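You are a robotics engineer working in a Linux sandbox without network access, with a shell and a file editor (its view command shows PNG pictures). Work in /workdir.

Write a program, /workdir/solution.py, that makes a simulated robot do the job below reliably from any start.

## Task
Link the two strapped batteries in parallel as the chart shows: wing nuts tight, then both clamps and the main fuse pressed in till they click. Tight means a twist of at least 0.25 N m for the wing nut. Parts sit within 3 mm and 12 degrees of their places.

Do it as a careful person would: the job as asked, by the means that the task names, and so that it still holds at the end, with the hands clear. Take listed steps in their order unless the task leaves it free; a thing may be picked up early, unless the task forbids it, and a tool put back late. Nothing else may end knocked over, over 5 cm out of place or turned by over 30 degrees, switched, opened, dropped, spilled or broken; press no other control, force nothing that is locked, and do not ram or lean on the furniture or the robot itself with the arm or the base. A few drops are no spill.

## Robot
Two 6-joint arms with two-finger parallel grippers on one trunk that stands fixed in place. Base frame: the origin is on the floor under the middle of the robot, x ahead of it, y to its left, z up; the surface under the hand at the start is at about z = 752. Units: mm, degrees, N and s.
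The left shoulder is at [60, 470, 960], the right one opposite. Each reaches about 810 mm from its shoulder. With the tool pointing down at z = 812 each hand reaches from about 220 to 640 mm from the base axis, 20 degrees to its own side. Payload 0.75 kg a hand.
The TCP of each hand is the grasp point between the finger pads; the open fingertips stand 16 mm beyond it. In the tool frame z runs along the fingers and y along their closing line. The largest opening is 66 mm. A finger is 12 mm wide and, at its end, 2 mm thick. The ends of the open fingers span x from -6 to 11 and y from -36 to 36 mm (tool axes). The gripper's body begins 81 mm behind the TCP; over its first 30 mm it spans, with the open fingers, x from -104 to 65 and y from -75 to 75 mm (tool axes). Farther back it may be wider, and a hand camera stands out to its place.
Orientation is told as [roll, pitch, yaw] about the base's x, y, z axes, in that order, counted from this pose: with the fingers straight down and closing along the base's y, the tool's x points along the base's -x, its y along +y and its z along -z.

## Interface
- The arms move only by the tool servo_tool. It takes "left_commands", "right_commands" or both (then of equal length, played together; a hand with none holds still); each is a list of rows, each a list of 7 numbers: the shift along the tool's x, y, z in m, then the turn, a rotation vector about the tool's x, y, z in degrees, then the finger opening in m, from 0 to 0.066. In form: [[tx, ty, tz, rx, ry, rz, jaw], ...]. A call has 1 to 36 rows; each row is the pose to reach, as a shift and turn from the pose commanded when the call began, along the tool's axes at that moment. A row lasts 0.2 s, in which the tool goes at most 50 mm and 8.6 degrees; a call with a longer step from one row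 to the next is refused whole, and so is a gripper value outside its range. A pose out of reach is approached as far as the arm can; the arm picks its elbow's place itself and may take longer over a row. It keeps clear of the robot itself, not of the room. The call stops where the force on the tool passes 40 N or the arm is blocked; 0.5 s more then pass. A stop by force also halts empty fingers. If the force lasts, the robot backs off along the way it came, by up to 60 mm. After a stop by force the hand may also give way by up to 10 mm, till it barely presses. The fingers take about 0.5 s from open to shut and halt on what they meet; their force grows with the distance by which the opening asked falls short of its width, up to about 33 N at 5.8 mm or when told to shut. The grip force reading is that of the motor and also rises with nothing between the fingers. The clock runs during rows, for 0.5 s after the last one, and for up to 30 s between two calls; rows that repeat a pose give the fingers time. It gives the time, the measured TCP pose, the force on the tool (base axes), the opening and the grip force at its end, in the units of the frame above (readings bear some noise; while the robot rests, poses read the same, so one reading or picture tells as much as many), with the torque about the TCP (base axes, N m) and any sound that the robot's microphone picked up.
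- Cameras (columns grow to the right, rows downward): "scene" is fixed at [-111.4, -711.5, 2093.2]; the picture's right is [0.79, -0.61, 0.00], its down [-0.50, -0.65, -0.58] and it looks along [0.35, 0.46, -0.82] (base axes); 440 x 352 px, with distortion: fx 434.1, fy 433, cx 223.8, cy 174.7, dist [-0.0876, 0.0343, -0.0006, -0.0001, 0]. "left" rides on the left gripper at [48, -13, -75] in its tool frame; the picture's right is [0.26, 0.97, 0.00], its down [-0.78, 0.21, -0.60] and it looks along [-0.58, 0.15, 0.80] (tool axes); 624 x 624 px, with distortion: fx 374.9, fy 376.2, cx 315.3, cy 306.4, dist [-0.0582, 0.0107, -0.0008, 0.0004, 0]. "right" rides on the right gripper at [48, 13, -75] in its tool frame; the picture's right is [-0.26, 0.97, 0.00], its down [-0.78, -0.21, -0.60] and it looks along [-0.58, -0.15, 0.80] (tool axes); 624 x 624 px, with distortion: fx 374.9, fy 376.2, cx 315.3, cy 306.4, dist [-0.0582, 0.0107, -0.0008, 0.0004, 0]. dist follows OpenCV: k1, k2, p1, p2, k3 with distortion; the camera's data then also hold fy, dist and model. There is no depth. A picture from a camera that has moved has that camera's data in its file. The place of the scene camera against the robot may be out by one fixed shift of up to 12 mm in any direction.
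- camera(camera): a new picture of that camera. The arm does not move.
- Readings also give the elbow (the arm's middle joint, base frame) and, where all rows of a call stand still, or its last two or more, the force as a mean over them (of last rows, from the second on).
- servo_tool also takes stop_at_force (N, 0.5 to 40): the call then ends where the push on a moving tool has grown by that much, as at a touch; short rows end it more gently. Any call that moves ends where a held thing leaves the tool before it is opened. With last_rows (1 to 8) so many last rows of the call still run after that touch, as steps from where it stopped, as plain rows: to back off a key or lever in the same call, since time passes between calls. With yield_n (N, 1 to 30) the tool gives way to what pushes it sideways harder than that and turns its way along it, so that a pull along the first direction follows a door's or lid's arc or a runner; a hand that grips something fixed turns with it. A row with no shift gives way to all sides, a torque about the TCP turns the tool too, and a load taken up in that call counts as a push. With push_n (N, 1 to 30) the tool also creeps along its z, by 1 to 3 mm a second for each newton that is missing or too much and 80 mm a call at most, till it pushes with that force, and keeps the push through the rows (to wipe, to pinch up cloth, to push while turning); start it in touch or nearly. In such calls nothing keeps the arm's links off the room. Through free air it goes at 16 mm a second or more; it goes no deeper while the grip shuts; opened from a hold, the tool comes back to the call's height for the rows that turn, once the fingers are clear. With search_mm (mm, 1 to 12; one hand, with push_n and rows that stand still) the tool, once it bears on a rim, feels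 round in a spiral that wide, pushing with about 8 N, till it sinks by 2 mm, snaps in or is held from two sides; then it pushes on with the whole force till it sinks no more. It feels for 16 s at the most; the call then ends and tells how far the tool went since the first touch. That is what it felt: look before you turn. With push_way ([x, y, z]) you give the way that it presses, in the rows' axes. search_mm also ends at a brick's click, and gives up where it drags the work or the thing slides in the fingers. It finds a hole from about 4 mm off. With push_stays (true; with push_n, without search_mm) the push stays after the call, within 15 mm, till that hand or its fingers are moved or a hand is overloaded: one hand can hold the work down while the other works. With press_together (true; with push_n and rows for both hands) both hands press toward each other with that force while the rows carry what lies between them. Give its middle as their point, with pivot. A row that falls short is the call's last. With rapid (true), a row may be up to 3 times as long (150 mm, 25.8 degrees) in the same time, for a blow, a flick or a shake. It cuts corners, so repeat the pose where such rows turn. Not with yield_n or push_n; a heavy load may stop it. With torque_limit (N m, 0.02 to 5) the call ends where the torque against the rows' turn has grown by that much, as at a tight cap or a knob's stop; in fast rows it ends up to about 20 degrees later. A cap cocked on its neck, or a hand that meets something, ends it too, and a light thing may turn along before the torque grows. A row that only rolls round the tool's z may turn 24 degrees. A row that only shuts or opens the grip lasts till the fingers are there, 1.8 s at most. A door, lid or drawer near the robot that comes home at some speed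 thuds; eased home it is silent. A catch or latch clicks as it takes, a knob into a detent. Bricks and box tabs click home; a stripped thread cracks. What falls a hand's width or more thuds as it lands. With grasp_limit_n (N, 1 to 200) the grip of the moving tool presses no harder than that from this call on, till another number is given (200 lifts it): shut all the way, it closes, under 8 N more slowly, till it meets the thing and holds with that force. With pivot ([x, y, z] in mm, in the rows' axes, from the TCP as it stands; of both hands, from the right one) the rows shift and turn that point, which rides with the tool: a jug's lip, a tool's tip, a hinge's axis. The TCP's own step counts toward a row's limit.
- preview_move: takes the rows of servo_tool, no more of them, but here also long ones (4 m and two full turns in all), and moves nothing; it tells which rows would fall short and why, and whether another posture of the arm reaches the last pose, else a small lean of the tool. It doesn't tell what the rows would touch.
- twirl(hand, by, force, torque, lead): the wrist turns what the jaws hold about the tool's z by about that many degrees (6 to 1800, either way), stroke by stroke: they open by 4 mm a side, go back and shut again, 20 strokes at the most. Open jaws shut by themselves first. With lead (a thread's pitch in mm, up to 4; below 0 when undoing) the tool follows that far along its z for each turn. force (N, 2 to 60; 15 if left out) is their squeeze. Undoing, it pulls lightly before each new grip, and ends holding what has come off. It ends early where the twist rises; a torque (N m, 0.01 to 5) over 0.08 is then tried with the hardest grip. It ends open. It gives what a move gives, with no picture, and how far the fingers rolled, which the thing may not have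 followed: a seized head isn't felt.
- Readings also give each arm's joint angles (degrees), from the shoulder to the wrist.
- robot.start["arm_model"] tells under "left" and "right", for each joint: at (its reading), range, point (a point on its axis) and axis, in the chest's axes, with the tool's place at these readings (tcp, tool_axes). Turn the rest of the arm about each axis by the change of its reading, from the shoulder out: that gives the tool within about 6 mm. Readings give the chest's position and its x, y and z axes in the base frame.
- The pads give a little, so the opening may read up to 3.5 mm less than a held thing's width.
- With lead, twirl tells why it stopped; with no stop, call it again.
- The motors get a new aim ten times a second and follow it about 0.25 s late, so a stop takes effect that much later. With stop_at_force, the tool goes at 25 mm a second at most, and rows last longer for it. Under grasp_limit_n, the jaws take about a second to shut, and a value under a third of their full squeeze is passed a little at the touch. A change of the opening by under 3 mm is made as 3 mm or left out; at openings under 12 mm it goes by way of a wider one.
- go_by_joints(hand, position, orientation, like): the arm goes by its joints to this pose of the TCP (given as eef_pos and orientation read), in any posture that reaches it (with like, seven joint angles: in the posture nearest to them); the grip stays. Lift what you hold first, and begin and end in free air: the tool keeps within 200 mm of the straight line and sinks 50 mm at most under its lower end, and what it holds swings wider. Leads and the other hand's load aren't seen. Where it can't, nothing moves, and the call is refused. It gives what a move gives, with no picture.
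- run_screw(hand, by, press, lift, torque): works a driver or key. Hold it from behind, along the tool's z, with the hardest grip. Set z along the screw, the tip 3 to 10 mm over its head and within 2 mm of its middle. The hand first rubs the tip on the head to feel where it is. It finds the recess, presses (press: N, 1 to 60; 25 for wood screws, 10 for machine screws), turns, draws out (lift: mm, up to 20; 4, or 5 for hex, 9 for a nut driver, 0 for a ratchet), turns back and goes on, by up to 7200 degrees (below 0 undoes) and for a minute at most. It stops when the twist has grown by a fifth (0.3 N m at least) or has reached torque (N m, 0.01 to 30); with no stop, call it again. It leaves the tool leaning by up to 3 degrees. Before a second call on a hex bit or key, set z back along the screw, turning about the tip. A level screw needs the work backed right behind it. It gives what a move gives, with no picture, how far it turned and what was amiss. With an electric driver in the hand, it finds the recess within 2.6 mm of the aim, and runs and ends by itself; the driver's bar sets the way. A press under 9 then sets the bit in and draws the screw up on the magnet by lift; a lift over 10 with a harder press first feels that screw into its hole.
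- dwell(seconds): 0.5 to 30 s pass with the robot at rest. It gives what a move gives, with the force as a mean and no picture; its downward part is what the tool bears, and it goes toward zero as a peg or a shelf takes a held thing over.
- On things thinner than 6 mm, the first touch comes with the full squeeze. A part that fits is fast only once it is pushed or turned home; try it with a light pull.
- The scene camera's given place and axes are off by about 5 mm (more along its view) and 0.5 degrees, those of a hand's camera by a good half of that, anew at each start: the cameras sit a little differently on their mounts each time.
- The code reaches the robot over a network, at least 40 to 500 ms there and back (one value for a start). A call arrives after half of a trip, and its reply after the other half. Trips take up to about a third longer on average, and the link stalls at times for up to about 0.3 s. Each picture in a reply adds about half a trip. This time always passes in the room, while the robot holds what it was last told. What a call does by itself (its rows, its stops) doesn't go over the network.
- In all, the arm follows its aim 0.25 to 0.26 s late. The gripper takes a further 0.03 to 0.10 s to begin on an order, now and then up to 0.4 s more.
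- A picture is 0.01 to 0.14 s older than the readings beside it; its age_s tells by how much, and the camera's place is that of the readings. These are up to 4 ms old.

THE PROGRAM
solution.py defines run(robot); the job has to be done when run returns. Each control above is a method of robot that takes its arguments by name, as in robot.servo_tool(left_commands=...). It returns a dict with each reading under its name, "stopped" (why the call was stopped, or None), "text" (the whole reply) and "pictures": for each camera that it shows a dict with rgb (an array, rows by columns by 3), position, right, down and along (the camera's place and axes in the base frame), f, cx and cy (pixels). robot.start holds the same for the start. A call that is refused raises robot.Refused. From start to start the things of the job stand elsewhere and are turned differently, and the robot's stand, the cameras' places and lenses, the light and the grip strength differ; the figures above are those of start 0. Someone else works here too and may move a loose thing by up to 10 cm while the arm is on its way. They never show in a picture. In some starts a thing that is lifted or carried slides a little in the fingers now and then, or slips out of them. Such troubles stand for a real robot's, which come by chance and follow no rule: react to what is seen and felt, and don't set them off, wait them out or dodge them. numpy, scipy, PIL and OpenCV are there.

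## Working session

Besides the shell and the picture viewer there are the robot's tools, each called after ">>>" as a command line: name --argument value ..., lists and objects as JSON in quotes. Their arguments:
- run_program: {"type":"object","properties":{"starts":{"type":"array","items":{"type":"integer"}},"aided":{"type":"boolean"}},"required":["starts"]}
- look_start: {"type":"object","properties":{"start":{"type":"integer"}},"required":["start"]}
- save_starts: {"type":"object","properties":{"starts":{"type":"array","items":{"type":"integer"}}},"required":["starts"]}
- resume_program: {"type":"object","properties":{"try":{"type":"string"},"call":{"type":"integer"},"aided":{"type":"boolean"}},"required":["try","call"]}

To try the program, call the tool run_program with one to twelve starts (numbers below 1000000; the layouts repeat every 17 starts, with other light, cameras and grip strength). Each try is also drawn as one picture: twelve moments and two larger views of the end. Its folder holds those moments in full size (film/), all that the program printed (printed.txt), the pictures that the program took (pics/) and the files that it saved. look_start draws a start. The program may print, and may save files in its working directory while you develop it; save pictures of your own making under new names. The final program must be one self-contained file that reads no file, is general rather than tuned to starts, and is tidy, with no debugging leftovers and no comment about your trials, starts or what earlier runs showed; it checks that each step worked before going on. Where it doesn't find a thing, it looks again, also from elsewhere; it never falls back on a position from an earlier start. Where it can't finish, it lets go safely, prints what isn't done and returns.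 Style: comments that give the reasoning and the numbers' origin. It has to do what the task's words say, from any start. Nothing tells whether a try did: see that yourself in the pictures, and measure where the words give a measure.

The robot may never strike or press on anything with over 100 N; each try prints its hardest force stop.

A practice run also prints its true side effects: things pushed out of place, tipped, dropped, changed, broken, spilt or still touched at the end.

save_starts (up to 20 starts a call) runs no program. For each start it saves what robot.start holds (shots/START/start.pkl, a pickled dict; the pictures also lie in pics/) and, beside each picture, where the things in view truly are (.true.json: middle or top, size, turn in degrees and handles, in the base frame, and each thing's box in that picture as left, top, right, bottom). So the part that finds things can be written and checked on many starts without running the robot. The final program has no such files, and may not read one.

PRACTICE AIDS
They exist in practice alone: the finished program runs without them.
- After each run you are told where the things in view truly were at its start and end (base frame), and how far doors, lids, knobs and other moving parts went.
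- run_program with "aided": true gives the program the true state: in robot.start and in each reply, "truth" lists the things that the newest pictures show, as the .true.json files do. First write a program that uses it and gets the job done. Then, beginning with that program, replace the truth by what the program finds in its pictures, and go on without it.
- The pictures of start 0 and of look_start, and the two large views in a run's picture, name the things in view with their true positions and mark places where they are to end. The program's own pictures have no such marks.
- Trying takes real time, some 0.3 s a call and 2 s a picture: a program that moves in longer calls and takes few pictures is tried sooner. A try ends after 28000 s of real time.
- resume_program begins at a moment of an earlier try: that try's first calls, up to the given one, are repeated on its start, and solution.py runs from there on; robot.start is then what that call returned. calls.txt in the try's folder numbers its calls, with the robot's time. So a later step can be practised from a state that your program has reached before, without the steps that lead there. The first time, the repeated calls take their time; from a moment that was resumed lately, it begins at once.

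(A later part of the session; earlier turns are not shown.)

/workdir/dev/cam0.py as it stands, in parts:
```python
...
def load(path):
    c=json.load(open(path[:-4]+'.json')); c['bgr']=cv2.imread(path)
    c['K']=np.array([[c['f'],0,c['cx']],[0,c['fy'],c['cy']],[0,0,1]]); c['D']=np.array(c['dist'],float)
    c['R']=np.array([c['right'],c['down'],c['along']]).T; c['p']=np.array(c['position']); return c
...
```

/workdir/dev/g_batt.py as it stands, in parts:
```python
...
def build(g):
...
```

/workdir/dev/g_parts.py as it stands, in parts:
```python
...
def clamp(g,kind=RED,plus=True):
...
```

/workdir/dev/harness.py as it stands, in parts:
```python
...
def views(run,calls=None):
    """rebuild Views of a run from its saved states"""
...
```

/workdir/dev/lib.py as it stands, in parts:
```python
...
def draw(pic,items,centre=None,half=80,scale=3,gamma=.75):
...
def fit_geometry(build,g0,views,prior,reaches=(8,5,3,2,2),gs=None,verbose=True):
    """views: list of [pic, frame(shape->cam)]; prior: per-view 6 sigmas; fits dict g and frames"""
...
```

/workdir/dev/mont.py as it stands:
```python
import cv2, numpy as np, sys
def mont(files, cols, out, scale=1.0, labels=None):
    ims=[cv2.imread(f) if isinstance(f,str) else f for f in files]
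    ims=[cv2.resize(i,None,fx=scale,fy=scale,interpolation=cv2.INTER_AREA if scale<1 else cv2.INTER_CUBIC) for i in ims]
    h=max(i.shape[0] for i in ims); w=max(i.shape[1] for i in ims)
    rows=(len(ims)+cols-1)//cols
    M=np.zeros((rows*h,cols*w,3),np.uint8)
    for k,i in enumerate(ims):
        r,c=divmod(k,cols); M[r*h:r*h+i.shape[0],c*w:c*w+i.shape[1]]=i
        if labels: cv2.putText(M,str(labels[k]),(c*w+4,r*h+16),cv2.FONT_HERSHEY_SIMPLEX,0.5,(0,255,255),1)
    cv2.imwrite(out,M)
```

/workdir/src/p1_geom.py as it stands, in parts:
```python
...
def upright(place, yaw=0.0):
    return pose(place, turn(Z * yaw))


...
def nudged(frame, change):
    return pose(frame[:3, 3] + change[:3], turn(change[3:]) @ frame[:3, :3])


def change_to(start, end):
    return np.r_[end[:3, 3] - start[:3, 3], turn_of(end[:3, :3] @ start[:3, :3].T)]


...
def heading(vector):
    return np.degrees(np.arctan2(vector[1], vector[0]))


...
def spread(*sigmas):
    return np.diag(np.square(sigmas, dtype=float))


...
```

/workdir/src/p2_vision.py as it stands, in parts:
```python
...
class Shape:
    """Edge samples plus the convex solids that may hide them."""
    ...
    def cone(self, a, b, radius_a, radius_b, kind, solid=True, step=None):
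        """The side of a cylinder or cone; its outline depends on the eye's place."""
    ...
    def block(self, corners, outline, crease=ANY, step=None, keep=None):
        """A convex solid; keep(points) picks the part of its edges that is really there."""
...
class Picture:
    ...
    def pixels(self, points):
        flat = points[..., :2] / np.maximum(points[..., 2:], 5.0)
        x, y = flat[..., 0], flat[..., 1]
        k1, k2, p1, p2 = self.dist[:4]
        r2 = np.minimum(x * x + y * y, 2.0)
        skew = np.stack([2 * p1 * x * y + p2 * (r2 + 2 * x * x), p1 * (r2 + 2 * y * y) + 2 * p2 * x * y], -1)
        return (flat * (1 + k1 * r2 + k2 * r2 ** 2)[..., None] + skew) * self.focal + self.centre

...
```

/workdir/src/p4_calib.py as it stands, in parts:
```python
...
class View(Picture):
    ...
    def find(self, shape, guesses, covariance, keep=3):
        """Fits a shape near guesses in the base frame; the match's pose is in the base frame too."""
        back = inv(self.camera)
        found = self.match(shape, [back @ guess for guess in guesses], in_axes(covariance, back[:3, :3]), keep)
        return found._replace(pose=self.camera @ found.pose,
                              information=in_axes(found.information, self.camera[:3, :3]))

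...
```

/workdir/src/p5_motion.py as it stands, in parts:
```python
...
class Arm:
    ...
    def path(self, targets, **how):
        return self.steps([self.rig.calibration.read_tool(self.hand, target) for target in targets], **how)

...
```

```bash
cd /workdir; cat dev/lib.py dev/harness.py dev/use.sh dev/o.sh dev/show.py dev/e1.py dev/e2.py dev/g_parts.py
```

```text
import sys,pickle,glob,json,os
sys.path.insert(0,'/workdir/dev')
for _f in sorted(glob.glob('/workdir/src/p[0-9]*.py')): exec(compile(open(_f).read(),_f,'exec'))
from mont import mont
np.set_printoptions(linewidth=200,suppress=True,precision=2)
CAM=dict(f=374.9,fy=376.2,cx=315.3,cy=306.4,dist=[-0.0582,0.0107,-0.0008,0.0004,0])
def mkpic(bgr): return Picture({**CAM,'rgb':bgr[...,::-1]})
def draw(pic,items,centre=None,half=80,scale=3,gamma=.75):
    im=(255*(pic.rgb[...,::-1]/255.)**gamma).astype(np.uint8)
    if centre is None: c=np.array([312,312]);half=312
    else: c=np.round(centre).astype(int)
    o=c-half;M=np.array([[scale,0,-o[0]*scale],[0,scale,-o[1]*scale]],float);n=int(2*half*scale)
    im=cv2.warpAffine(im,M,(n,n),flags=cv2.INTER_CUBIC if scale>1 else cv2.INTER_AREA)
    for sh,fr in items:
        _,_,px,nm,kd=pic.outline(sh,fr)
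        if not len(px): continue
        off,w=pic.edges(px,nm,kd,2)
        for p,a,b in zip(px,off,w): cv2.circle(im,tuple(np.round((p-o)*scale*16).astype(int)),16 if scale>1.5 else 8,(0,255,0) if abs(a)<1 and b>.2 else (255,0,255),-1,cv2.LINE_AA,4)
    return cv2.rotate(im,cv2.ROTATE_180)
def fit_geometry(build,g0,views,prior,reaches=(8,5,3,2,2),gs=None,verbose=True):
    """views: list of [pic, frame(shape->cam)]; prior: per-view 6 sigmas; fits dict g and frames"""
    keys=list(g0);g=np.array([g0[k] for k in keys],float);G0=g.copy();F0=[v[1].copy() for v in views];n=len(g)
    gs=np.array([(gs or {}).get(k,5.) for k in keys])
    for reach in reaches:
        sh=build(dict(zip(keys,g)));alt=[]
        for k in range(n):
            for e in(1e-3,-1e-3):
                s2=build(dict(zip(keys,g+e*np.eye(n)[k])))
                if len(s2.samples(np.ones(3)*99)[0])==len(sh.samples(np.ones(3)*99)[0]): break
            alt.append((s2,e))
        rows=[]
        for pic,fr in views:
            idx,P,px,nm,kd=pic.outline(sh,fr)
            if len(idx)==0: rows.append((np.zeros((0,n)),np.zeros((0,6)),np.zeros(0),np.zeros(0)));continue
            off,w=pic.edges(px,nm,kd,reach);eye=inv(fr)[:3,3]
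            Jg=np.array([((pic.pixels(at(fr,s2.samples(eye)[0][idx]))-px)*nm).sum(1)/e for s2,e in alt]).T.reshape(len(idx),n);Jg[abs(Jg)>50]=0
            Jv=np.array([((pic.pixels(at(nudged(fr,1e-3*d),P))-px)*nm).sum(1)/1e-3 for d in np.eye(6)]).T
            rows.append((Jg,Jv,off,w))
        dx=np.zeros(n+6*len(views))
        for it in range(6):
            H=np.zeros((len(dx),)*2);b=np.zeros(len(dx));H[:n,:n]=np.diag(gs**-2.);b[:n]=(G0-g)/gs**2;rs=[]
            for i,(Jg,Jv,off,w) in enumerate(rows):
                ix=np.r_[:n,n+6*i:n+6*i+6];J=np.c_[Jg,Jv];r=off-J@dx[ix];ww=w/(1+(r/(reach/4 if it else reach))**2)/.7**2;rs+=list(r[w>.3])
                H[np.ix_(ix,ix)]+=J.T@(J*ww[:,None]);b[ix]+=J.T@(ww*off)
                W=prior(i,views[i][1]) if callable(prior) else np.diag(np.array(prior,float)**-2)
                H[np.ix_(ix[n:],ix[n:])]+=W;b[ix[n:]]+=W@change_to(views[i][1],F0[i])
            dx=np.linalg.solve(H,b)
        g+=dx[:n]
        for i,v in enumerate(views): v[1]=nudged(v[1],dx[n+6*i:n+6*i+6])
    sd=np.sqrt(np.diag(inv(H)))[:n]
    if verbose: print('med|r|',np.median(np.abs(rs)).round(2),' '.join(f'{k}={a:.2f}({s:.2f})' for k,a,s in zip(keys,g,sd)))
    return dict(zip(keys,g))
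def loadlog(run):
    """list of dict(k,hand,bgr,read,data,tool,mount)"""
    from base0 import rpy
    L=pickle.load(open(run+'/log.pkl','rb'));V=[]
    for k,(n,a,r) in enumerate(L):
        if 'left_eef_pos' in r: last=r
        for h in HANDS:
            if h in r.get('pictures',{}):
                c=r['pictures'][h];tool=pose(last[h+'_eef_pos'],rpy(*last[h+'_orientation']))
                cam=pose(c['position'],Rotation.from_matrix(np.array([c['right'],c['down'],c['along']]).T).as_matrix())
                V.append(dict(k=k,hand=h,file=f'{run}/im_{k:03d}_{h}.png',read=last,data=c,tool=tool,cam=cam,mount=inv(tool)@cam,jaw=last[h+'_gripper_width'],truth=r.get('truth')))
    return V
import builtins,time,traceback,copyreg,io
from lib import *
import lib
class Proxy:
    def __init__(s,robot,n):
        s._r=robot;s.n=n;s.start=robot.start;s.Refused=robot.Refused;s.log=[];s.job=None;s.truth=robot.start.get('truth');s.rec('start',None,robot.start)
    def rec(s,name,args,rep):
        r={k:v for k,v in rep.items() if k!='pictures'}
        r['pictures']={c:{k:v for k,v in p.items() if k!='rgb'} for c,p in rep.get('pictures',{}).items()}
        for c,p in rep.get('pictures',{}).items(): cv2.imwrite(f'im_{s.n:03d}_{c}.png',p['rgb'][...,::-1])
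        s.log.append((s.n,name,args,r));s.truth=rep.get('truth') or s.truth
        with open('log2.pkl','ab') as f: pickle.dump(s.log[-1],f)
    def save(s):
        if s.job is None: return
        class Pk(pickle.Pickler):
            def persistent_id(p,o):
                if o is s: return 'robot'
                if isinstance(o,Picture) or (isinstance(o,np.ndarray) and o.size>50000): return 'none'
        with open('states.pkl','ab') as f:
            b=io.BytesIO();Pk(b).dump(s.job);pickle.dump((s.n,b.getvalue()),f)
    def __getattr__(s,name):
        def f(**a):
            s.save()
            try: rep=getattr(s._r,name)(**a)
            except s.Refused as e: print('REFUSED',name,e);raise
            s.n+=1;s.rec(name,a,rep)
            extra=[l for l in rep['text'].split('\n') if not l.startswith(('left_','right_','time','chest','left joints','right joints','taken'))]
            if extra or rep.get('stopped'): print('  <',name,'stopped',rep.get('stopped'),extra)
            return rep
        return f
    def things(s,name): return [t for t in s.truth if t['name']==name]
def records(path):
    with open(path,'rb') as f:
        while True:
            try: yield pickle.load(f)
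            except EOFError: return
def loadstate(run,call,robot=None):
    class Up(pickle.Unpickler):
        def persistent_load(p,i): return robot if i=='robot' else None
    return Up(io.BytesIO([b for n,b in records(run+'/states.pkl') if n==call][-1])).load()
def launch(robot,main,run=None,call=0):
    out=open('out.txt','w');P=builtins.print;t0=time.time()
    r=Proxy(robot,call)
    def pr(*a,**k): P(f'[{r.n} t{r.job.rig.reply["time"] if r.job else 0:.0f}]',*a,file=out,flush=True)
    builtins.print=pr
    try:
        r.job=loadstate('/workdir/runs/'+run,call,r) if run else Job(r)
        main(r.job,r)
    except Exception: P(traceback.format_exc(),file=out,flush=True);P('EXCEPTION')
    finally: r.save();pr('real',round(time.time()-t0));builtins.print=P
def views(run,calls=None):
    """rebuild Views of a run from its saved states"""
    run=glob.glob(f'/workdir/runs/{run}*')[0];St=dict(records(run+'/states.pkl'))
    class Up(pickle.Unpickler):
        def persistent_load(p,i): return None
    for n,name,a,r in records(run+'/log2.pkl'):
        if name=='camera' and a['camera']!='scene' and (calls is None or n in calls):
            job=Up(io.BytesIO(St[n-1])).load();h=a['camera'];arm=getattr(job.rig,h)
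            v=View({**r['pictures'][h],'rgb':cv2.imread(f'{run}/im_{n:03d}_{h}.png')[...,::-1]},job.rig.calibration,h,arm.read,arm.joints,arm.opening)
            v.n=n;v.job=job;v.truth=r.get('truth');v.opening=arm.opening;yield v
#!/bin/bash
# use.sh EXP [RUN CALL]
R=None; [ -n "$2" ] && R="'$(basename $(ls -d /workdir/runs/$2*))'"
cat > /workdir/solution.py <<F
import sys; sys.path.insert(0,'/workdir/dev')
from harness import *
$(cat /workdir/dev/$1.py)
def run(robot): launch(robot,main,$R,${3:-0})
F
#!/bin/bash
R=$(ls -d /workdir/runs/${1}*|tail -1); echo $R; cut -c1-${2:-230} $R/out.txt | awk '{$1=$1};1'
# show.py RUN [calls...] [-c u,v,half] [-s scale] [-n cols]
import sys,glob,cv2,numpy as np; sys.path.insert(0,'/workdir/dev')
from mont import mont
a=sys.argv[1:];o={}
while len(a)>2 and a[-2] in('-c','-s','-n'): o[a[-2]]=a[-1];a=a[:-2]
run=sorted(glob.glob('/workdir/runs/*'))[-1] if a[0]=='last' else glob.glob(f'/workdir/runs/{a[0]}*')[0]
F=sorted(glob.glob(run+'/im_*.png'),key=lambda f:int(f.split('im_')[1].split('_')[0]))
num=lambda f:int(f.split('im_')[1].split('_')[0])
if a[1:]:
    S=set()
    for x in a[1:]: S|=set(range(int(x.split('-')[0]),int(x.split('-')[-1])+1))
    F=[f for f in F if num(f) in S]
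ims=[]
for f in F:
    im=cv2.imread(f);im=(255*(im/255.)**.75).astype(np.uint8)
    if 'scene' not in f:
        im=cv2.rotate(im,cv2.ROTATE_180)
        if '-c' in o: u,v,h=map(int,o['-c'].split(','));im=im[max(0,v-h):v+h,max(0,u-h):u+h]
    ims.append(im)
mont(ims,int(o.get('-n',min(4,len(ims)))),'/workdir/view/a.png',float(o.get('-s',.6)),[f.split('im_')[1][:-4] for f in F])
def main(job,r):
    job.calibrate()
    a=job.right
    a.go(aimed((330,-380,950),60));a.look()
    lug=min(r.things('red ring lug'),key=lambda t:t['centre'][1]);print(lug)
    p=np.array(lug['centre'])+way(lug['yaw'])*12;p[2]=740+1.5
    def T(p,yaw,dz=0,tilt=0): 
        t=aimed((0,0,0),yaw,tilt);return shifted(t,p+Z*dz-t[:3,:3]@[5,0,16])
    a.go(T(p,lug['yaw'],40),jaw=30);print(a.settle(T(p,lug['yaw'],40)));a.look().learn_fingers()
    a.nudge(T(p,lug['yaw'],15));print(a.settle(T(p,lug['yaw'],15)));a.look()
    a.nudge(T(p,lug['yaw'],3));print(a.settle(T(p,lug['yaw'],0)),a.force);a.look()
    a.grip(0);print(a.opening,a.rig.reply['right_grasp_force']);a.look()
    for dz in(30,100,230):
        a.go(T(p,lug['yaw'],dz));a.look();r.camera(camera='scene');print(a.tool[:3,3],[(t['centre'],t['yaw'],t['tilt']) for t in r.things('red ring lug')])
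def main(job,r):
    L,R=job.left,job.right
    def T(p,yaw,dz,tilt=0,toward=None,back=0):
        t=aimed((0,0,0),yaw,tilt,toward);return shifted(t,np.array(p,float)-t[:3,:3]@[5+back,0,16+dz])
    def both(l,rr):
        job.rig.play({L:L.path([l],jaw=66),R:R.path([rr],jaw=66)});L.look();R.look()
    for pl,pr in(((363,401,763),(363,-319,763)),((315,541,753),(331,-409,753))):
        for yaw,dz,tilt,back in((0,30,0,0),(50,25,0,10),(-50,30,10,-5),(90,25,15,10),(-100,35,0,20)):
            both(T(pl,-yaw,dz,tilt,back=back),T(pr,yaw,dz,tilt,back=back))
    for pl,pr in(((583,501,771),(630,-429,765)),((615,566,765),(600,-245,785))):
        for yaw,dz,tilt,back in((0,35,10,0),(50,35,15,10),(-40,40,15,0),(85,35,15,10),(10,45,30,10)):
            both(T(pl,-yaw,dz,tilt,0,back),T(pr,yaw,dz,tilt,15,back))
from harness import *
import sys
def fitobj(name,build,g0,groups,gs=None,rounds=((12,8,5),(5,3,3),(3,2,2),(2,2)),half=75,scale=2.6,show=8):
    VV={v.n:v for v in views('008',[n for c,_ in groups for n in c])}
    W=[w for _,w in groups];g=g0
    for k,reaches in enumerate(rounds):
        vs=[[VV[n],inv(VV[n].camera)@W[i]] for i,(c,_) in enumerate(groups) for n in c];gi=[i for i,(c,_) in enumerate(groups) for n in c]
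        s=2 if k==0 else .7
        if k==0: fit_geometry(build,g,vs,[s,s,s,.5,.5,.5],reaches,gs={k:1e-3 for k in g},verbose=False)
        g=fit_geometry(build,g,vs,[s,s,s,.3,.3,.3],reaches,gs={**{k:2. for k in g},**(gs or {})},verbose=k==len(rounds)-1)
        for i in range(len(W)):
            d=np.array([change_to(W[i],v[0].camera@v[1]) for v,j in zip(vs,gi) if j==i]);m=d.mean(0);m[3:5]=0;m[5]*=2;W[i]=nudged(W[i],m)
            if k==len(rounds)-1: print(name,W[i][:3,3],round(heading(W[i][:3,0]),1),'sd',d.std(0),'tilt',d.mean(0)[3:5])
    sh=build(g);sel=vs[::max(1,len(vs)//show)][:show]
    mont([draw(v,[(sh,f)],v.pixels(f[:3,3]+f[:3,:3]@getattr(build,'c',[0,0,8])),half,scale) for v,f in sel],4,'view/a.png');return g
def nut(g):
    s=Shape(1.5);h=g['h']
    s.cone([0,0,0],[0,0,h],g['r0'],g['r1'],ANY).rim(Z*h,Z,g['r1'],ANY,ANY).rim(Z*h,Z,g['rh'],DARK,DARK,wall=-1)
    for e in(1,-1):
        pr=[(g['x0'],h),(g['x1'],g['z1']),(g['x2'],g['z2']),(g['x3'],g['z3']),(g['x4'],g['z4'])]
        s.block([(e*x,y,z) for x,z in pr for y in(-g['t'],g['t'])],ANY,ANY,keep=lambda p:p[:,2]>10.9)
    return s
def lug(g,kind=RED):
    s=Shape(2.);t=g['t'];zc=g['zc']
    s.rim(Z*t,Z,g['R'],ANY,ANY,arc=(42,318)).rim(Z*t,Z,g['rh'],ANY,ANY,wall=-1,step=1.5)
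    s.mark(rectangle(9,g['xb'],-g['w'],g['w'],t),ANY,[0,2])
    s.cone([g['xs'],0,zc],[g['xe'],0,zc],g['rs'],g['rs'],kind).rim([g['xs'],0,zc],-X,g['rs'],kind,kind,step=1.5).rim([g['xe'],0,zc],X,g['rs'],kind,HIDDEN,step=1.5)
    s.cone([g['xb'],0,zc],[g['xs'],0,zc],g['rb'],g['rb'],ANY)
    return s
lug.c=[20,0,3]
def clamp(g,kind=RED,plus=True):
    s=Shape(2.5);h=g['h']
    s.cone(Z*0,Z*g['hs'],g['r'],g['r'],kind).rim(Z*g['hs'],Z,g['r'],kind,HIDDEN).rim(Z*0,-Z,g['r'],kind,HIDDEN)
    s.cone([12,0,g['zc']],[g['xe'],0,g['zc']],g['rs'],g['rs'],HIDDEN).cone([18,0,g['zc']],[g['xe'],0,g['zc']],g['rs'],g['rs'],kind)
    L,t=g['L'],g['t']
    if plus:
        q=np.array([(L,-t),(L,t),(t,t)]);q=np.concatenate([q@turn(Z*-90*k)[:2,:2] for k in range(4)]);s.mark(np.c_[q,np.full(12,h)],LIGHT,step=1.5)
    else: s.mark(rectangle(-L,L,-t,t,h),LIGHT,step=1.5)
    return s
def fuse(g):
    s=Shape(2.5);r=g['r'];a=g['a'];L=g['L']
    s.cone(-X*a,X*a,r,r,YELLOW)
    for e in(1,-1):
        s.cone(e*X*a,e*X*L,g['rc'],g['rc'],ANY).rim(e*X*L,e*X,g['rc'],ANY,ANY)
        s.band(e*X*a,e*X,r+.1,YELLOW)
    return s
def band(self,c,axis,r,kind):
    an=2*np.pi*self._fractions(2*np.pi*r);rad=np.cos(an)*Z+np.sin(an)*np.cross(axis,Z);self._add(c+r*rad,np.cross(axis,rad),axis,rad,-rad,kind,HIDDEN)
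Shape.band=band
def holder(g):
    s=Shape(3.);s.block(box((g['x0'],g['x1']),(-g['w'],g['w']),(-g['d'],0)),DARK,HIDDEN,step=5)
    for e in(1,-1):
        s.rim([g['sx'],e*g['sy'],g['sz']],Z,g['sr'],LIGHT,wall=0,step=1.5)
        for f in(1,-1):
            ys=(e*g['y0'],e*g['y1'])
            s.block(box((f*g['c0'],f*(g['c0']+1.2)),ys,(0,g['z1'])),RED,HIDDEN,step=2,keep=lambda p:p[:,2]<g['z1']-.1)
            s.block([(f*(x+d),y,z) for x,z in((g['c0'],g['z1']),(g['c1'],g['z2'])) for d in(0,1.2) for y in ys],RED,HIDDEN,step=2,keep=lambda p:p[:,2]>g['z1']+.1)
        s.block(box((-g['ew'],g['ew']),(e*g['ey'],e*(g['ey']+1.2)),(0,g['ez'])),RED,HIDDEN,step=2)
    return s
if __name__=='__main__':
    w=sys.argv[1];zt=743
    if w=='nut': fitobj(w,nut,dict(h=11,r0=8.5,r1=7.8,rh=4,t=1.6,x0=4.5,x1=14,z1=23,x2=18,z2=22,x3=19,z3=16,x4=8,z4=3),[([27,30,33,36,39],upright([363,401,zt],5)),([28,31,34,37,40],upright([363,-319,zt],14))],half=70,scale=2.8)
    if w=='lug': fitobj(w,lug,dict(t=2,zc=6.5,R=10.5,rh=4.2,w=7,xb=19,xs=24,xe=51,rs=6.5,rb=6),[([43,46,49,52,55],upright([331,-409,zt]-20.5*way(141),141))],half=120,scale=1.6,show=4)
    if w=='clamp':
        fitobj(w,clamp,dict(h=24,hs=23,r=15,zc=12,xe=44,rs=7,L=6.5,t=1.6),[([58,61,64,67,70],upright([630,-429,zt]-14*way(174),174))],half=110,scale=1.6,show=4)
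        fitobj(w,lambda g:clamp(g,DARK,False),dict(h=24,hs=23,r=15,zc=12,xe=44,rs=7,L=6.5,t=1.6),[([72,75,78,81,84],upright([607,566,zt]-14*way(185),185))],half=110,scale=1.6,show=4)
    if w=='fuse': fitobj(w,fuse,dict(r=11,rc=11,a=16,L=29),[([57,60,63,66,69],upright([583,501,762],-3))],half=120,scale=1.6,show=4)
```

View /workdir/start0/pics/000_scene.png

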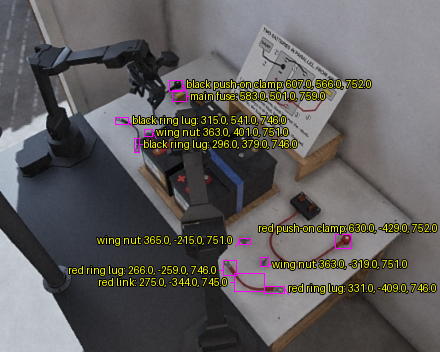

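```bash
cd /workdir; ls shots/0 shots/0/pics; python3 -c "
import json,glob
for f in glob.glob('shots/0/pics/*true.json'):
    d=json.load(open(f));print(f)
    for t in (d if isinstance(d,list) else d.get('things',d)): print(t)
"; ls runs/008_start0 | head -20; cat runs/007_start0/printed.txt | tail -40
```

```text
shots/0:
pics
start.pkl

shots/0/pics:
000_left.json
000_left.png
000_left.true.json
000_right.json
000_right.png
000_right.true.json
000_scene.json
000_scene.png
000_scene.true.json
shots/0/pics/000_scene.true.json
{'name': 'red ring lug', 'centre': [266.0, -259.0, 746.0], 'size': [62.0, 21.0, 13.0], 'yaw': -95.0, 'tilt': 0, 'foot_top_z': [740.0, 753.0], 'box': [223, 260, 236, 275]}
{'name': 'red ring lug', 'centre': [331.0, -409.0, 746.0], 'size': [62.0, 21.0, 13.0], 'yaw': 141.0, 'tilt': 0, 'foot_top_z': [740.0, 753.0], 'box': [264, 286, 284, 293]}
{'name': 'black ring lug', 'centre': [315.0, 541.0, 746.0], 'size': [62.0, 21.0, 13.0], 'yaw': -69.0, 'tilt': 0, 'foot_top_z': [740.0, 753.0], 'box': [115, 117, 128, 124]}
{'name': 'black ring lug', 'centre': [296.0, 379.0, 746.0], 'size': [62.0, 21.0, 13.0], 'yaw': 55.0, 'tilt': 0, 'foot_top_z': [740.0, 753.0], 'box': [134, 138, 139, 152]}
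{'name': 'wing nut', 'centre': [365.0, -215.0, 751.0], 'size': [38.0, 17.0, 23.0], 'yaw': -33.0, 'tilt': 0, 'foot_top_z': [740.0, 763.0], 'box': [239, 238, 250, 244]}
{'name': 'wing nut', 'centre': [363.0, -319.0, 751.0], 'size': [38.0, 17.0, 23.0], 'yaw': 14.0, 'tilt': 0, 'foot_top_z': [740.0, 763.0], 'box': [260, 257, 268, 266]}
{'name': 'red push-on clamp', 'centre': [630.0, -429.0, 752.0], 'size': [60.0, 32.0, 24.0], 'yaw': 174.0, 'tilt': 0, 'foot_top_z': [740.0, 764.0], 'box': [335, 234, 351, 248]}
{'name': 'wing nut', 'centre': [411.0, 356.0, 751.0], 'size': [38.0, 17.0, 23.0], 'yaw': -22.0, 'tilt': 0, 'foot_top_z': [740.0, 763.0]}
{'name': 'wing nut', 'centre': [363.0, 401.0, 751.0], 'size': [38.0, 17.0, 23.0], 'yaw': 5.0, 'tilt': 0, 'foot_top_z': [740.0, 763.0], 'box': [144, 129, 152, 136]}
{'name': 'black push-on clamp', 'centre': [607.0, 566.0, 752.0], 'size': [60.0, 32.0, 24.0], 'yaw': 5.0, 'tilt': 0, 'foot_top_z': [740.0, 764.0], 'box': [169, 80, 182, 91]}
{'name': 'main fuse', 'centre': [583.0, 501.0, 759.0], 'size': [58.0, 22.0, 22.0], 'yaw': -3.0, 'tilt': 9, 'foot_top_z': [746.0, 771.0], 'box': [172, 90, 186, 101]}
{'name': 'red link', 'centre': [275.0, -344.0, 745.0], 'corners': [[263.0, -291.0, 746.0], [306.0, -389.0, 746.0], [306.0, -389.0, 746.0], [263.0, -291.0, 746.0]], 'top_z': 746.0, 'box': [234, 273, 264, 291]}
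shots/0/pics/000_right.true.json
{'name': 'red ring lug', 'centre': [266.0, -259.0, 746.0], 'size': [62.0, 21.0, 13.0], 'yaw': -95.0, 'tilt': 0, 'foot_top_z': [740.0, 753.0], 'box': [100, 122, 160, 152]}
{'name': 'red ring lug', 'centre': [331.0, -409.0, 746.0], 'size': [62.0, 21.0, 13.0], 'yaw': 141.0, 'tilt': 0, 'foot_top_z': [740.0, 753.0], 'box': [50, 207, 69, 251]}
{'name': 'black ring lug', 'centre': [315.0, 541.0, 746.0], 'size': [62.0, 21.0, 13.0], 'yaw': -69.0, 'tilt': 0, 'foot_top_z': [740.0, 753.0]}
{'name': 'black ring lug', 'centre': [296.0, 379.0, 746.0], 'size': [62.0, 21.0, 13.0], 'yaw': 55.0, 'tilt': 0, 'foot_top_z': [740.0, 753.0]}
{'name': 'wing nut', 'centre': [365.0, -215.0, 751.0], 'size': [38.0, 17.0, 23.0], 'yaw': -33.0, 'tilt': 0, 'foot_top_z': [740.0, 763.0], 'box': [200, 198, 218, 233]}
{'name': 'wing nut', 'centre': [363.0, -319.0, 751.0], 'size': [38.0, 17.0, 23.0], 'yaw': 14.0, 'tilt': 0, 'foot_top_z': [740.0, 763.0], 'box': [114, 224, 144, 253]}
{'name': 'red push-on clamp', 'centre': [630.0, -429.0, 752.0], 'size': [60.0, 32.0, 24.0], 'yaw': 174.0, 'tilt': 0, 'foot_top_z': [740.0, 764.0], 'box': [172, 389, 181, 409]}
{'name': 'wing nut', 'centre': [411.0, 356.0, 751.0], 'size': [38.0, 17.0, 23.0], 'yaw': -22.0, 'tilt': 0, 'foot_top_z': [740.0, 763.0]}
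{'name': 'wing nut', 'centre': [363.0, 401.0, 751.0], 'size': [38.0, 17.0, 23.0], 'yaw': 5.0, 'tilt': 0, 'foot_top_z': [740.0, 763.0]}
{'name': 'black push-on clamp', 'centre': [607.0, 566.0, 752.0], 'size': [60.0, 32.0, 24.0], 'yaw': 5.0, 'tilt': 0, 'foot_top_z': [740.0, 764.0]}
{'name': 'main fuse', 'centre': [583.0, 501.0, 759.0], 'size': [58.0, 22.0, 22.0], 'yaw': -3.0, 'tilt': 9, 'foot_top_z': [746.0, 771.0]}
{'name': 'red link', 'centre': [275.0, -344.0, 745.0], 'corners': [[263.0, -291.0, 746.0], [306.0, -389.0, 746.0], [306.0, -389.0, 746.0], [263.0, -291.0, 746.0]], 'top_z': 746.0, 'box': [53, 142, 104, 210]}
shots/0/pics/000_left.true.json
{'name': 'red ring lug', 'centre': [266.0, -259.0, 746.0], 'size': [62.0, 21.0, 13.0], 'yaw': -95.0, 'tilt': 0, 'foot_top_z': [740.0, 753.0]}
{'name': 'red ring lug', 'centre': [331.0, -409.0, 746.0], 'size': [62.0, 21.0, 13.0], 'yaw': 141.0, 'tilt': 0, 'foot_top_z': [740.0, 753.0]}
{'name': 'black ring lug', 'centre': [315.0, 541.0, 746.0], 'size': [62.0, 21.0, 13.0], 'yaw': -69.0, 'tilt': 0, 'foot_top_z': [740.0, 753.0], 'box': [523, 161, 570, 181]}
{'name': 'black ring lug', 'centre': [296.0, 379.0, 746.0], 'size': [62.0, 21.0, 13.0], 'yaw': 55.0, 'tilt': 0, 'foot_top_z': [740.0, 753.0], 'box': [428, 92, 464, 143]}
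{'name': 'wing nut', 'centre': [365.0, -215.0, 751.0], 'size': [38.0, 17.0, 23.0], 'yaw': -33.0, 'tilt': 0, 'foot_top_z': [740.0, 763.0]}
{'name': 'wing nut', 'centre': [363.0, -319.0, 751.0], 'size': [38.0, 17.0, 23.0], 'yaw': 14.0, 'tilt': 0, 'foot_top_z': [740.0, 763.0]}
{'name': 'red push-on clamp', 'centre': [630.0, -429.0, 752.0], 'size': [60.0, 32.0, 24.0], 'yaw': 174.0, 'tilt': 0, 'foot_top_z': [740.0, 764.0]}
{'name': 'wing nut', 'centre': [411.0, 356.0, 751.0], 'size': [38.0, 17.0, 23.0], 'yaw': -22.0, 'tilt': 0, 'foot_top_z': [740.0, 763.0], 'box': [380, 192, 405, 219]}
{'name': 'wing nut', 'centre': [363.0, 401.0, 751.0], 'size': [38.0, 17.0, 23.0], 'yaw': 5.0, 'tilt': 0, 'foot_top_z': [740.0, 763.0], 'box': [429, 164, 450, 196]}
{'name': 'black push-on clamp', 'centre': [607.0, 566.0, 752.0], 'size': [60.0, 32.0, 24.0], 'yaw': 5.0, 'tilt': 0, 'foot_top_z': [740.0, 764.0]}
{'name': 'main fuse', 'centre': [583.0, 501.0, 759.0], 'size': [58.0, 22.0, 22.0], 'yaw': -3.0, 'tilt': 9, 'foot_top_z': [746.0, 771.0], 'box': [415, 307, 438, 341]}
{'name': 'red link', 'centre': [275.0, -344.0, 745.0], 'corners': [[263.0, -291.0, 746.0], [306.0, -389.0, 746.0], [306.0, -389.0, 746.0], [263.0, -291.0, 746.0]], 'top_z': 746.0}
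calls.txt
film
film.png
im_027_left.png
im_028_right.png
im_030_left.png
im_031_right.png
im_033_left.png
im_034_right.png
im_036_left.png
im_037_right.png
im_039_left.png
im_040_right.png
im_042_left.png
im_043_right.png
im_045_left.png
im_046_right.png
im_048_left.png
im_049_right.png
im_051_left.png
```

```bash
cd /workdir; python3 dev/show.py 007 40-70 -s .5 -n 4; dev/o.sh 007 200 | tail -30
```

```text
/workdir/runs/007_start0
[2 t3] fingers True [-1.15 -0.34 2.44 0. 0.03 -0.14]
[3 t3] fingers True [-2.26 -0.13 2.49 0.03 -0.04 0.11]
[4 t3] < servo_tool stopped None ['left hand out of reach, approached as far as the arm can: row 11 (row 11: the arm is stretched; short by 5.0 mm and 0.0 degrees)']
[5 t6] first (np.float64(0.9169825442735836), np.float64(349.37034936823534))
[7 t8] bank 0.89 352 True [423.19 74.23 923.74 0.2 ] [ 0. 0.86 -1.38 -3.02 1.59 1.12]
[9 t12] bank 0.87 93 True [422.81 75.95 922.97 0.78] [ 0. 0.75 -1.08 -3.01 1.65 1.71]
[11 t15] bank 0.92 112 True [423.91 77.67 923.61 0.93] [-0.11 0.58 -1. -3.1 1.71 1.7 ]
[13 t16] bank 0.86 261 True [423.88 77.57 923.77 0.93] [-0.1 0.56 -1.01 -3.11 1.69 1.7 ]
[15 t19] < servo_tool stopped None ['right hand out of reach, approached as far as the arm can: row 12 (row 12: the arm is stretched; short by 24.0 mm and 1.0 degrees)']
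[16 t22] first (np.float64(0.9039071564393923), np.float64(327.21439063106004))
[18 t24] bank 0.89 346 True [419.14 71.97 922.36 0.22] [ 0.43 0.3 -0.47 -0.45 -0.37 2.33]
[20 t28] bank 0.9 83 True [417.86 71.01 922.52 0.02] [ 0.57 0.11 -0.23 -0.43 -0.19 2.69]
[22 t30] bank 0.92 102 True [418.77 71.59 922.12 0.16] [ 0.47 0.24 -0.4 -0.46 -0.21 2.43]
[24 t32] bank 0.88 233 True [418.83 71.53 922.04 0.17] [ 0.44 0.26 -0.42 -0.43 -0.19 2.41]
[25 t35] [ 0.73 0.79 -0.97 -3.12 1.44 1.79 -1.3 -0.27 2.79 0.13 -0.09 -0.18 0.44 0.26 -0.42 -0.43 -0.19 2.41 -2.48 -0.13 2.69 -0.01 -0.12 0.15 418.83 71.53 922.04
[27 t37] {'name': 'red ring lug', 'centre': [331.0, -409.0, 746.0], 'size': [62.0, 21.0, 13.0], 'yaw': 141.0, 'tilt': 0, 'foot_top_z': [740.0, 753.0]}
[33 t44] [-0.64 -0.63 -1.24]
[40 t49] [2.66 1.07 0.61]
[47 t53] [ 0.06 -0.6 0.28] [-0.6 -1.4 -0.5]
[49 t54] 10.8 32.5
[53 t55] [ 317.14 -394.69 780.6 ] [([329.0, -407.0, 770.0], 141.0, 1)]
[56 t56] [ 314.19 -395.2 851.18] [([326.0, -407.0, 841.0], 142.0, 1)]
[59 t58] [ 318.09 -397.11 981.31] [([265.0, -268.0, 928.0], -95.0, 25), ([330.0, -410.0, 970.0], 142.0, 1)]
[59 t58] real 123
```

View /workdir/view/a.png

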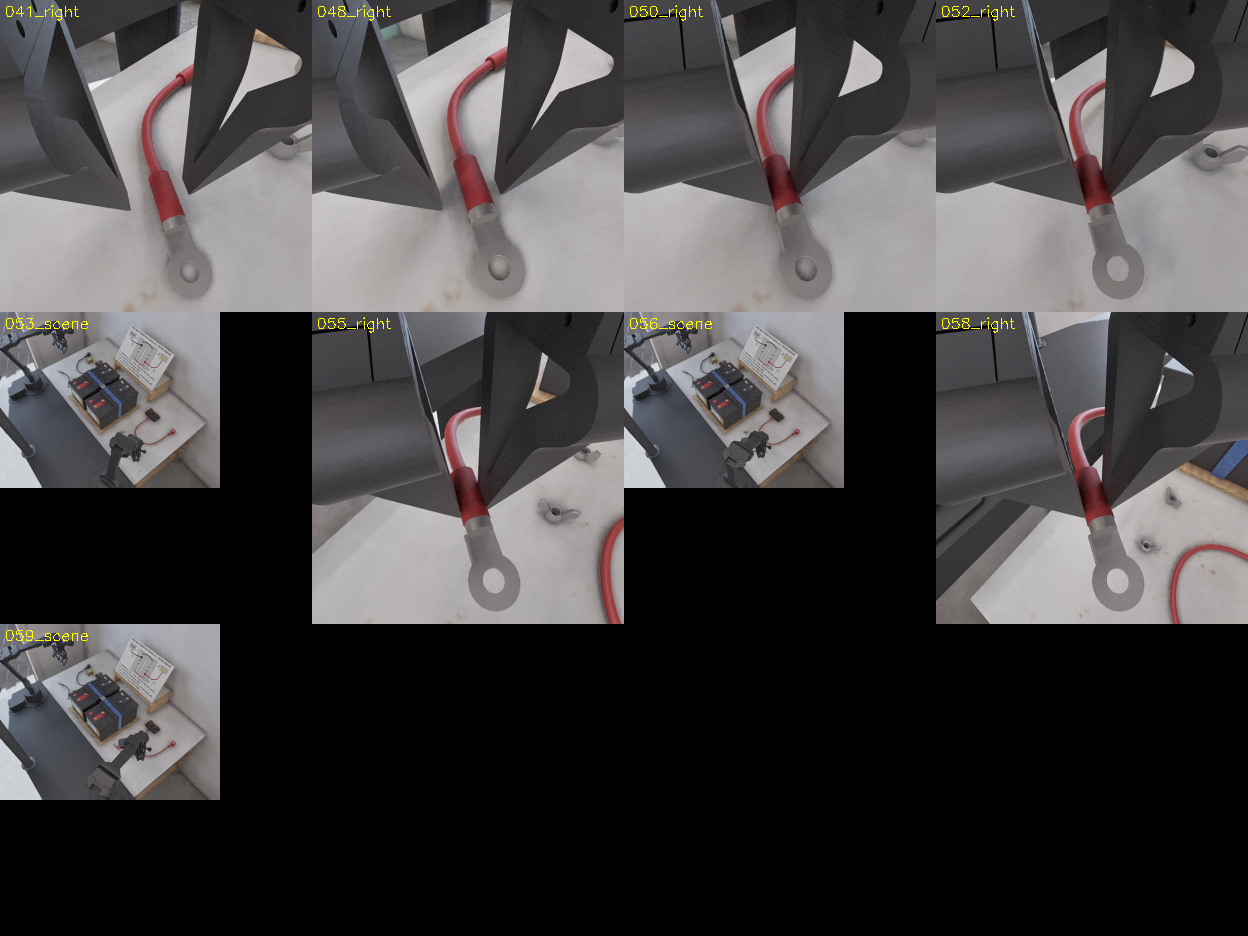

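```bash
cd /workdir; python3 - <<'E'
import sys;sys.path.insert(0,'dev')
from harness import *
ims=[]
for v in views('008',[27,30,33,36,39,28,31,34,37,40]):
    p=np.array([363,401,735+12] if v.hand=='left' else [363,-319,743+12.])
    ims.append(draw(v,[],v.pixels(at(inv(v.camera),p)),75,1.9))
mont(ims,5,'view/a.png')
E
```

```text
(no output)
```

View /workdir/view/a.png

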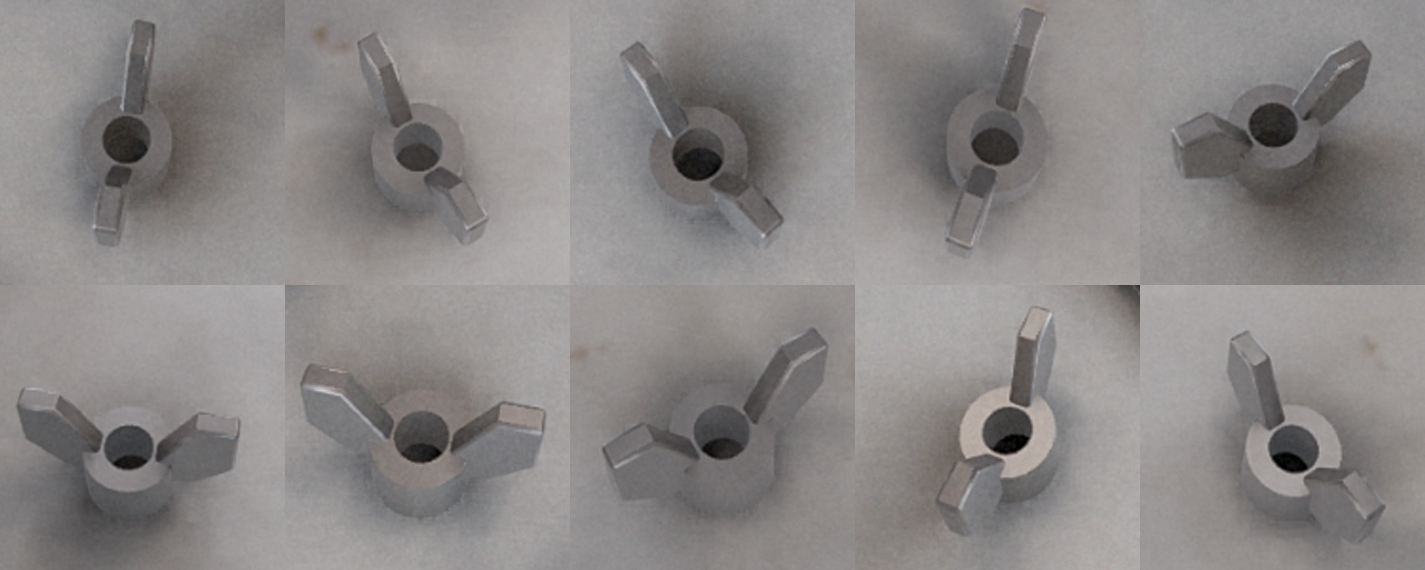

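```bash
cd /workdir; cat > dev/g_parts2.py <<'E'
from g_parts import *
def fit2(name,build,g0,groups,gs=None,half=75,scale=2.6,show=8,S=(4,4,5,.3,.3,6),rounds=3,clean=False):
    VV={v.n:v for v in views('008',[n for c,_ in groups for n in c])}
    W=[w for _,w in groups];g=g0
    for k in range(rounds):
        sh=build(g);vs=[];gi=[]
        for i,(c,_) in enumerate(groups):
            # joint pose from the single-view matches
            cov=spread(*S) if k==0 else spread(1.5,1.5,1.5,.3,.3,2)
            M=[VV[n].find(sh,[W[i]],cov) for n in c]
            for it in range(2):
                H=inv(cov)*.1;b=np.zeros(6)
                for m in M:
                    w=m.information@inv(np.eye(6)+spread(.6,.6,.6,.3,.3,.5)@m.information);H=H+w;b+=w@change_to(W[i],m.pose)
                d=np.linalg.solve(H,b);d[3:5]=0;W[i]=nudged(W[i],d)
                M=[VV[n].find(sh,[W[i]],spread(1.,1.,1.,.3,.3,1.5)) for n in c]
            print(name,W[i][:3,3],round(heading(W[i][:3,0]),1),[round(m.share,2) for m in M])
            vs+=[[VV[n],inv(VV[n].camera)@m.pose] for n,m in zip(c,M)];gi+=[i]*len(c)
        g=fit_geometry(build,g,vs,[.7,.7,.7,.3,.3,.3],(4,3,2,2) if k==0 else (3,2,2),gs={**{k:2. for k in g},**(gs or {})},verbose=k==rounds-1)
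    sh=build(g);sel=vs[::max(1,len(vs)//show)][:show]
    mont([draw(v,[(sh,f)],v.pixels(f[:3,3]+f[:3,:3]@getattr(build,'c',[0,0,8])),half,scale) for v,f in sel],4,'view/a.png');return g
if __name__=='__main__':
    w=sys.argv[1]
    if w=='nut': fit2(w,nut,dict(h=10.5,r0=8.5,r1=8.,rh=4.2,t=1.7,x0=4.8,x1=12,z1=22,x2=18.5,z2=22,x3=18.5,z3=15,x4=8,z4=5),[([27,30,33,36,39],upright([363,401,736],5)),([28,31,34,37,40],upright([363,-319,742.5],14))],half=70,scale=2.6)
    if w=='bclamp': fit2(w,lambda g:clamp(g,DARK,False),dict(h=23.85,hs=21.5,r=15.45,zc=9,xe=44,rs=7.15,L=6.4,t=1.53),[([72,75,78,81,84],upright([607,566,736]-14*way(185),185))],half=110,scale=1.6,show=4)
    if w=='fuse': fit2(w,fuse,dict(r=11,rc=11,a=16,L=29),[([57,60,63,66,69],upright([583,501,755],-3))],half=120,scale=1.6,show=4,S=(4,4,5,.3,5,6))
E
python3 dev/g_parts2.py nut
```

```text
nut [362.06 404.21 742.29] 4.7 [np.float64(0.61), np.float64(0.66), np.float64(0.69), np.float64(0.64), np.float64(0.68)]
nut [ 364.34 -317.84  743.2 ] 14.7 [np.float64(0.6), np.float64(0.71), np.float64(0.65), np.float64(0.63), np.float64(0.67)]
nut [362.19 404.19 741.46] 4.5 [np.float64(0.7), np.float64(0.74), np.float64(0.77), np.float64(0.73), np.float64(0.78)]
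nut [ 364.36 -317.74  742.65] 14.5 [np.float64(0.7), np.float64(0.76), np.float64(0.75), np.float64(0.71), np.float64(0.75)]
nut [362.24 404.16 740.95] 4.5 [np.float64(0.72), np.float64(0.75), np.float64(0.81), np.float64(0.76), np.float64(0.81)]
nut [ 364.4  -317.71  742.1 ] 14.5 [np.float64(0.74), np.float64(0.76), np.float64(0.77), np.float64(0.74), np.float64(0.81)]
med|r| 0.24 h=10.79(0.50) r0=8.01(0.09) r1=8.36(0.04) rh=4.36(0.03) t=1.88(0.02) x0=5.24(0.06) x1=11.78(0.06) z1=22.28(0.47) x2=18.63(0.08) z2=22.24(0.47) x3=18.17(0.13) z3=9.56(2.00) x4=8.25(2.00) z4=4.75(2.00)
```

View /workdir/view/a.png

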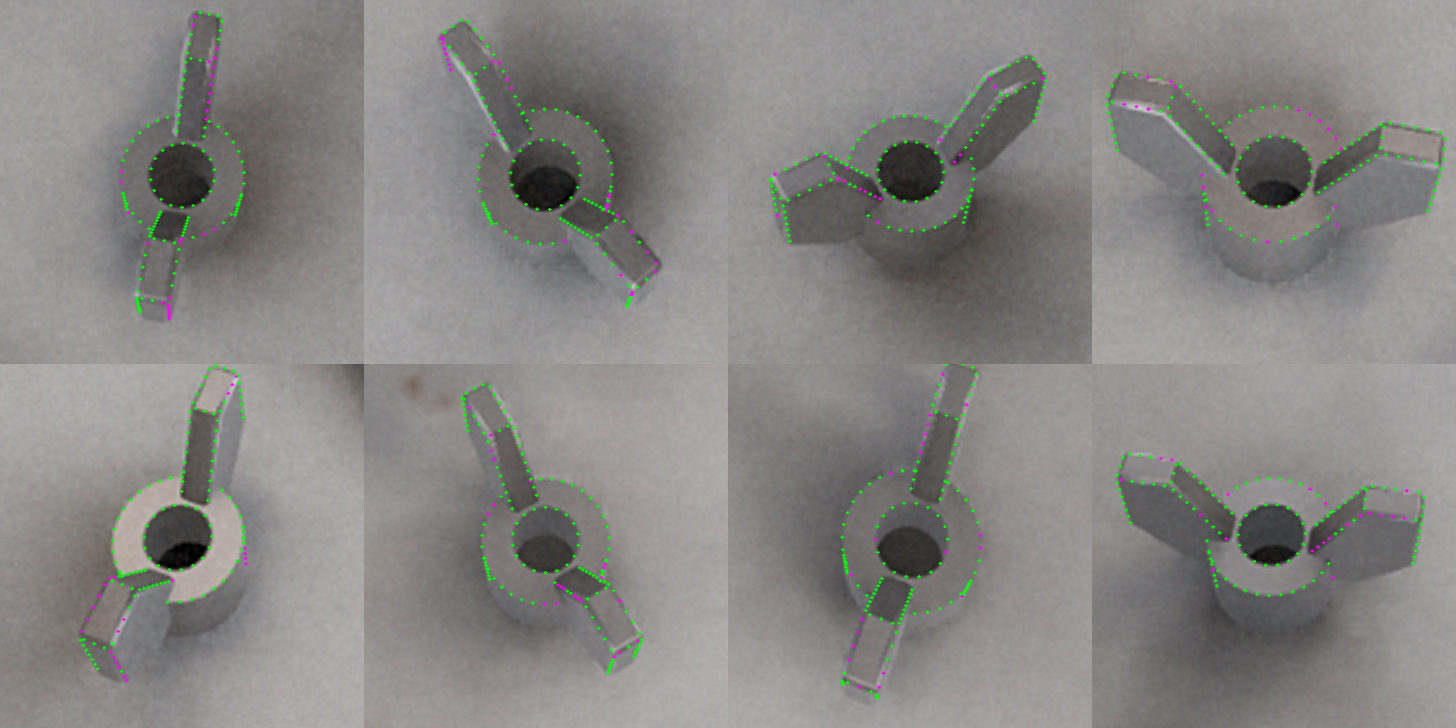

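```bash
cd /workdir; cat >> dev/g_parts2.py <<'E'
    def nut2(g):
        s=Shape(1.5);h=g['h'];r=g['r']
        s.cone([0,0,0],[0,0,h],r,r,ANY).rim(Z*h,Z,r,ANY,ANY).rim(Z*h,Z,g['rh'],DARK,DARK,wall=-1).rim(Z*0,-Z,r,ANY,HIDDEN).rim(Z*0,Z,g['rh'],DARK,DARK,wall=-1,step=999)
        for e in(1,-1):
            pr=[(g['x0'],h),(g['x1'],g['z1']),(g['x2'],g['z1']),(g['x3'],g['z3']),(7,g['z4'])]
            s.block([(e*x,y,z) for x,z in pr for y in(-g['t'],g['t'])],ANY,ANY,keep=lambda p:(p[:,2]>11.6)|(abs(p[:,0])>8.6))
        return s
    if w=='nut2': fit2(w,nut2,dict(h=11.3,r=8.4,rh=4.36,t=1.88,x0=5.24,x1=11.8,z1=22.8,x2=18.6,x3=18.5,z3=10,z4=2),[([27,30,33,36,39],upright([362.2,404.2,740.4],4.5)),([28,31,34,37,40],upright([364.4,-317.7,741.6],14.5))],half=70,scale=2.6,S=(1,1,1,.3,.3,2))
E
python3 dev/g_parts2.py nut2 | tail -3; python3 dev/g_parts2.py bclamp | tail -2; cp view/a.png view/b.png; python3 dev/g_parts2.py fuse | tail -2; python3 -c "
import cv2,numpy as np
cv2.imwrite('view/a.png',np.vstack([cv2.imread('view/a.png'),cv2.imread('view/b.png')]))"
```

```text
nut2 [362.47 404.01 739.05] 4.6 [np.float64(0.69), np.float64(0.68), np.float64(0.78), np.float64(0.76), np.float64(0.79)]
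nut2 [ 364.63 -317.61  740.11] 14.5 [np.float64(0.68), np.float64(0.75), np.float64(0.75), np.float64(0.69), np.float64(0.75)]
med|r| 0.24 h=11.16(0.14) r=8.47(0.02) rh=4.43(0.02) t=1.90(0.01) x0=5.34(0.06) x1=11.96(0.04) z1=22.85(0.15) x2=18.89(0.05) x3=18.64(0.06) z3=11.55(0.21) z4=1.27(0.31)
bclamp [617.25 571.21 738.24] -175.0 [np.float64(0.93), np.float64(0.92), np.float64(0.93), np.float64(0.89), np.float64(0.93)]
med|r| 0.1 h=25.13(0.18) hs=22.92(0.18) r=15.31(0.05) zc=9.48(0.36) xe=44.00(2.00) rs=6.98(0.03) L=6.43(0.06) t=1.53(0.02)
fuse [582.04 504.95 754.37] -2.5 [np.float64(0.82), np.float64(0.8), np.float64(0.79), np.float64(0.82), np.float64(0.8)]
med|r| 0.22 r=10.62(0.03) rc=11.23(0.03) a=17.84(0.05) L=28.98(0.07)Traceback (most recent call last):
  File "<string>", line 3, in <module>
    cv2.imwrite('view/a.png',np.vstack([cv2.imread('view/a.png'),cv2.imread('view/b.png')]))
                             ~~~~~~~~~^^^^^^^^^^^^^^^^^^^^^^^^^^^^^^^^^^^^^^^^^^^^^^^^^^^^^
    return _nx.concatenate(arrs, 0, dtype=dtype, casting=casting)
           ~~~~~~~~~~~~~~~^^^^^^^^^^^^^^^^^^^^^^^^^^^^^^^^^^^^^^^
ValueError: all the input array dimensions except for the concatenation axis must match exactly, but along dimension 1, the array at index 0 has size 1536 and the array at index 1 has size 1408
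```

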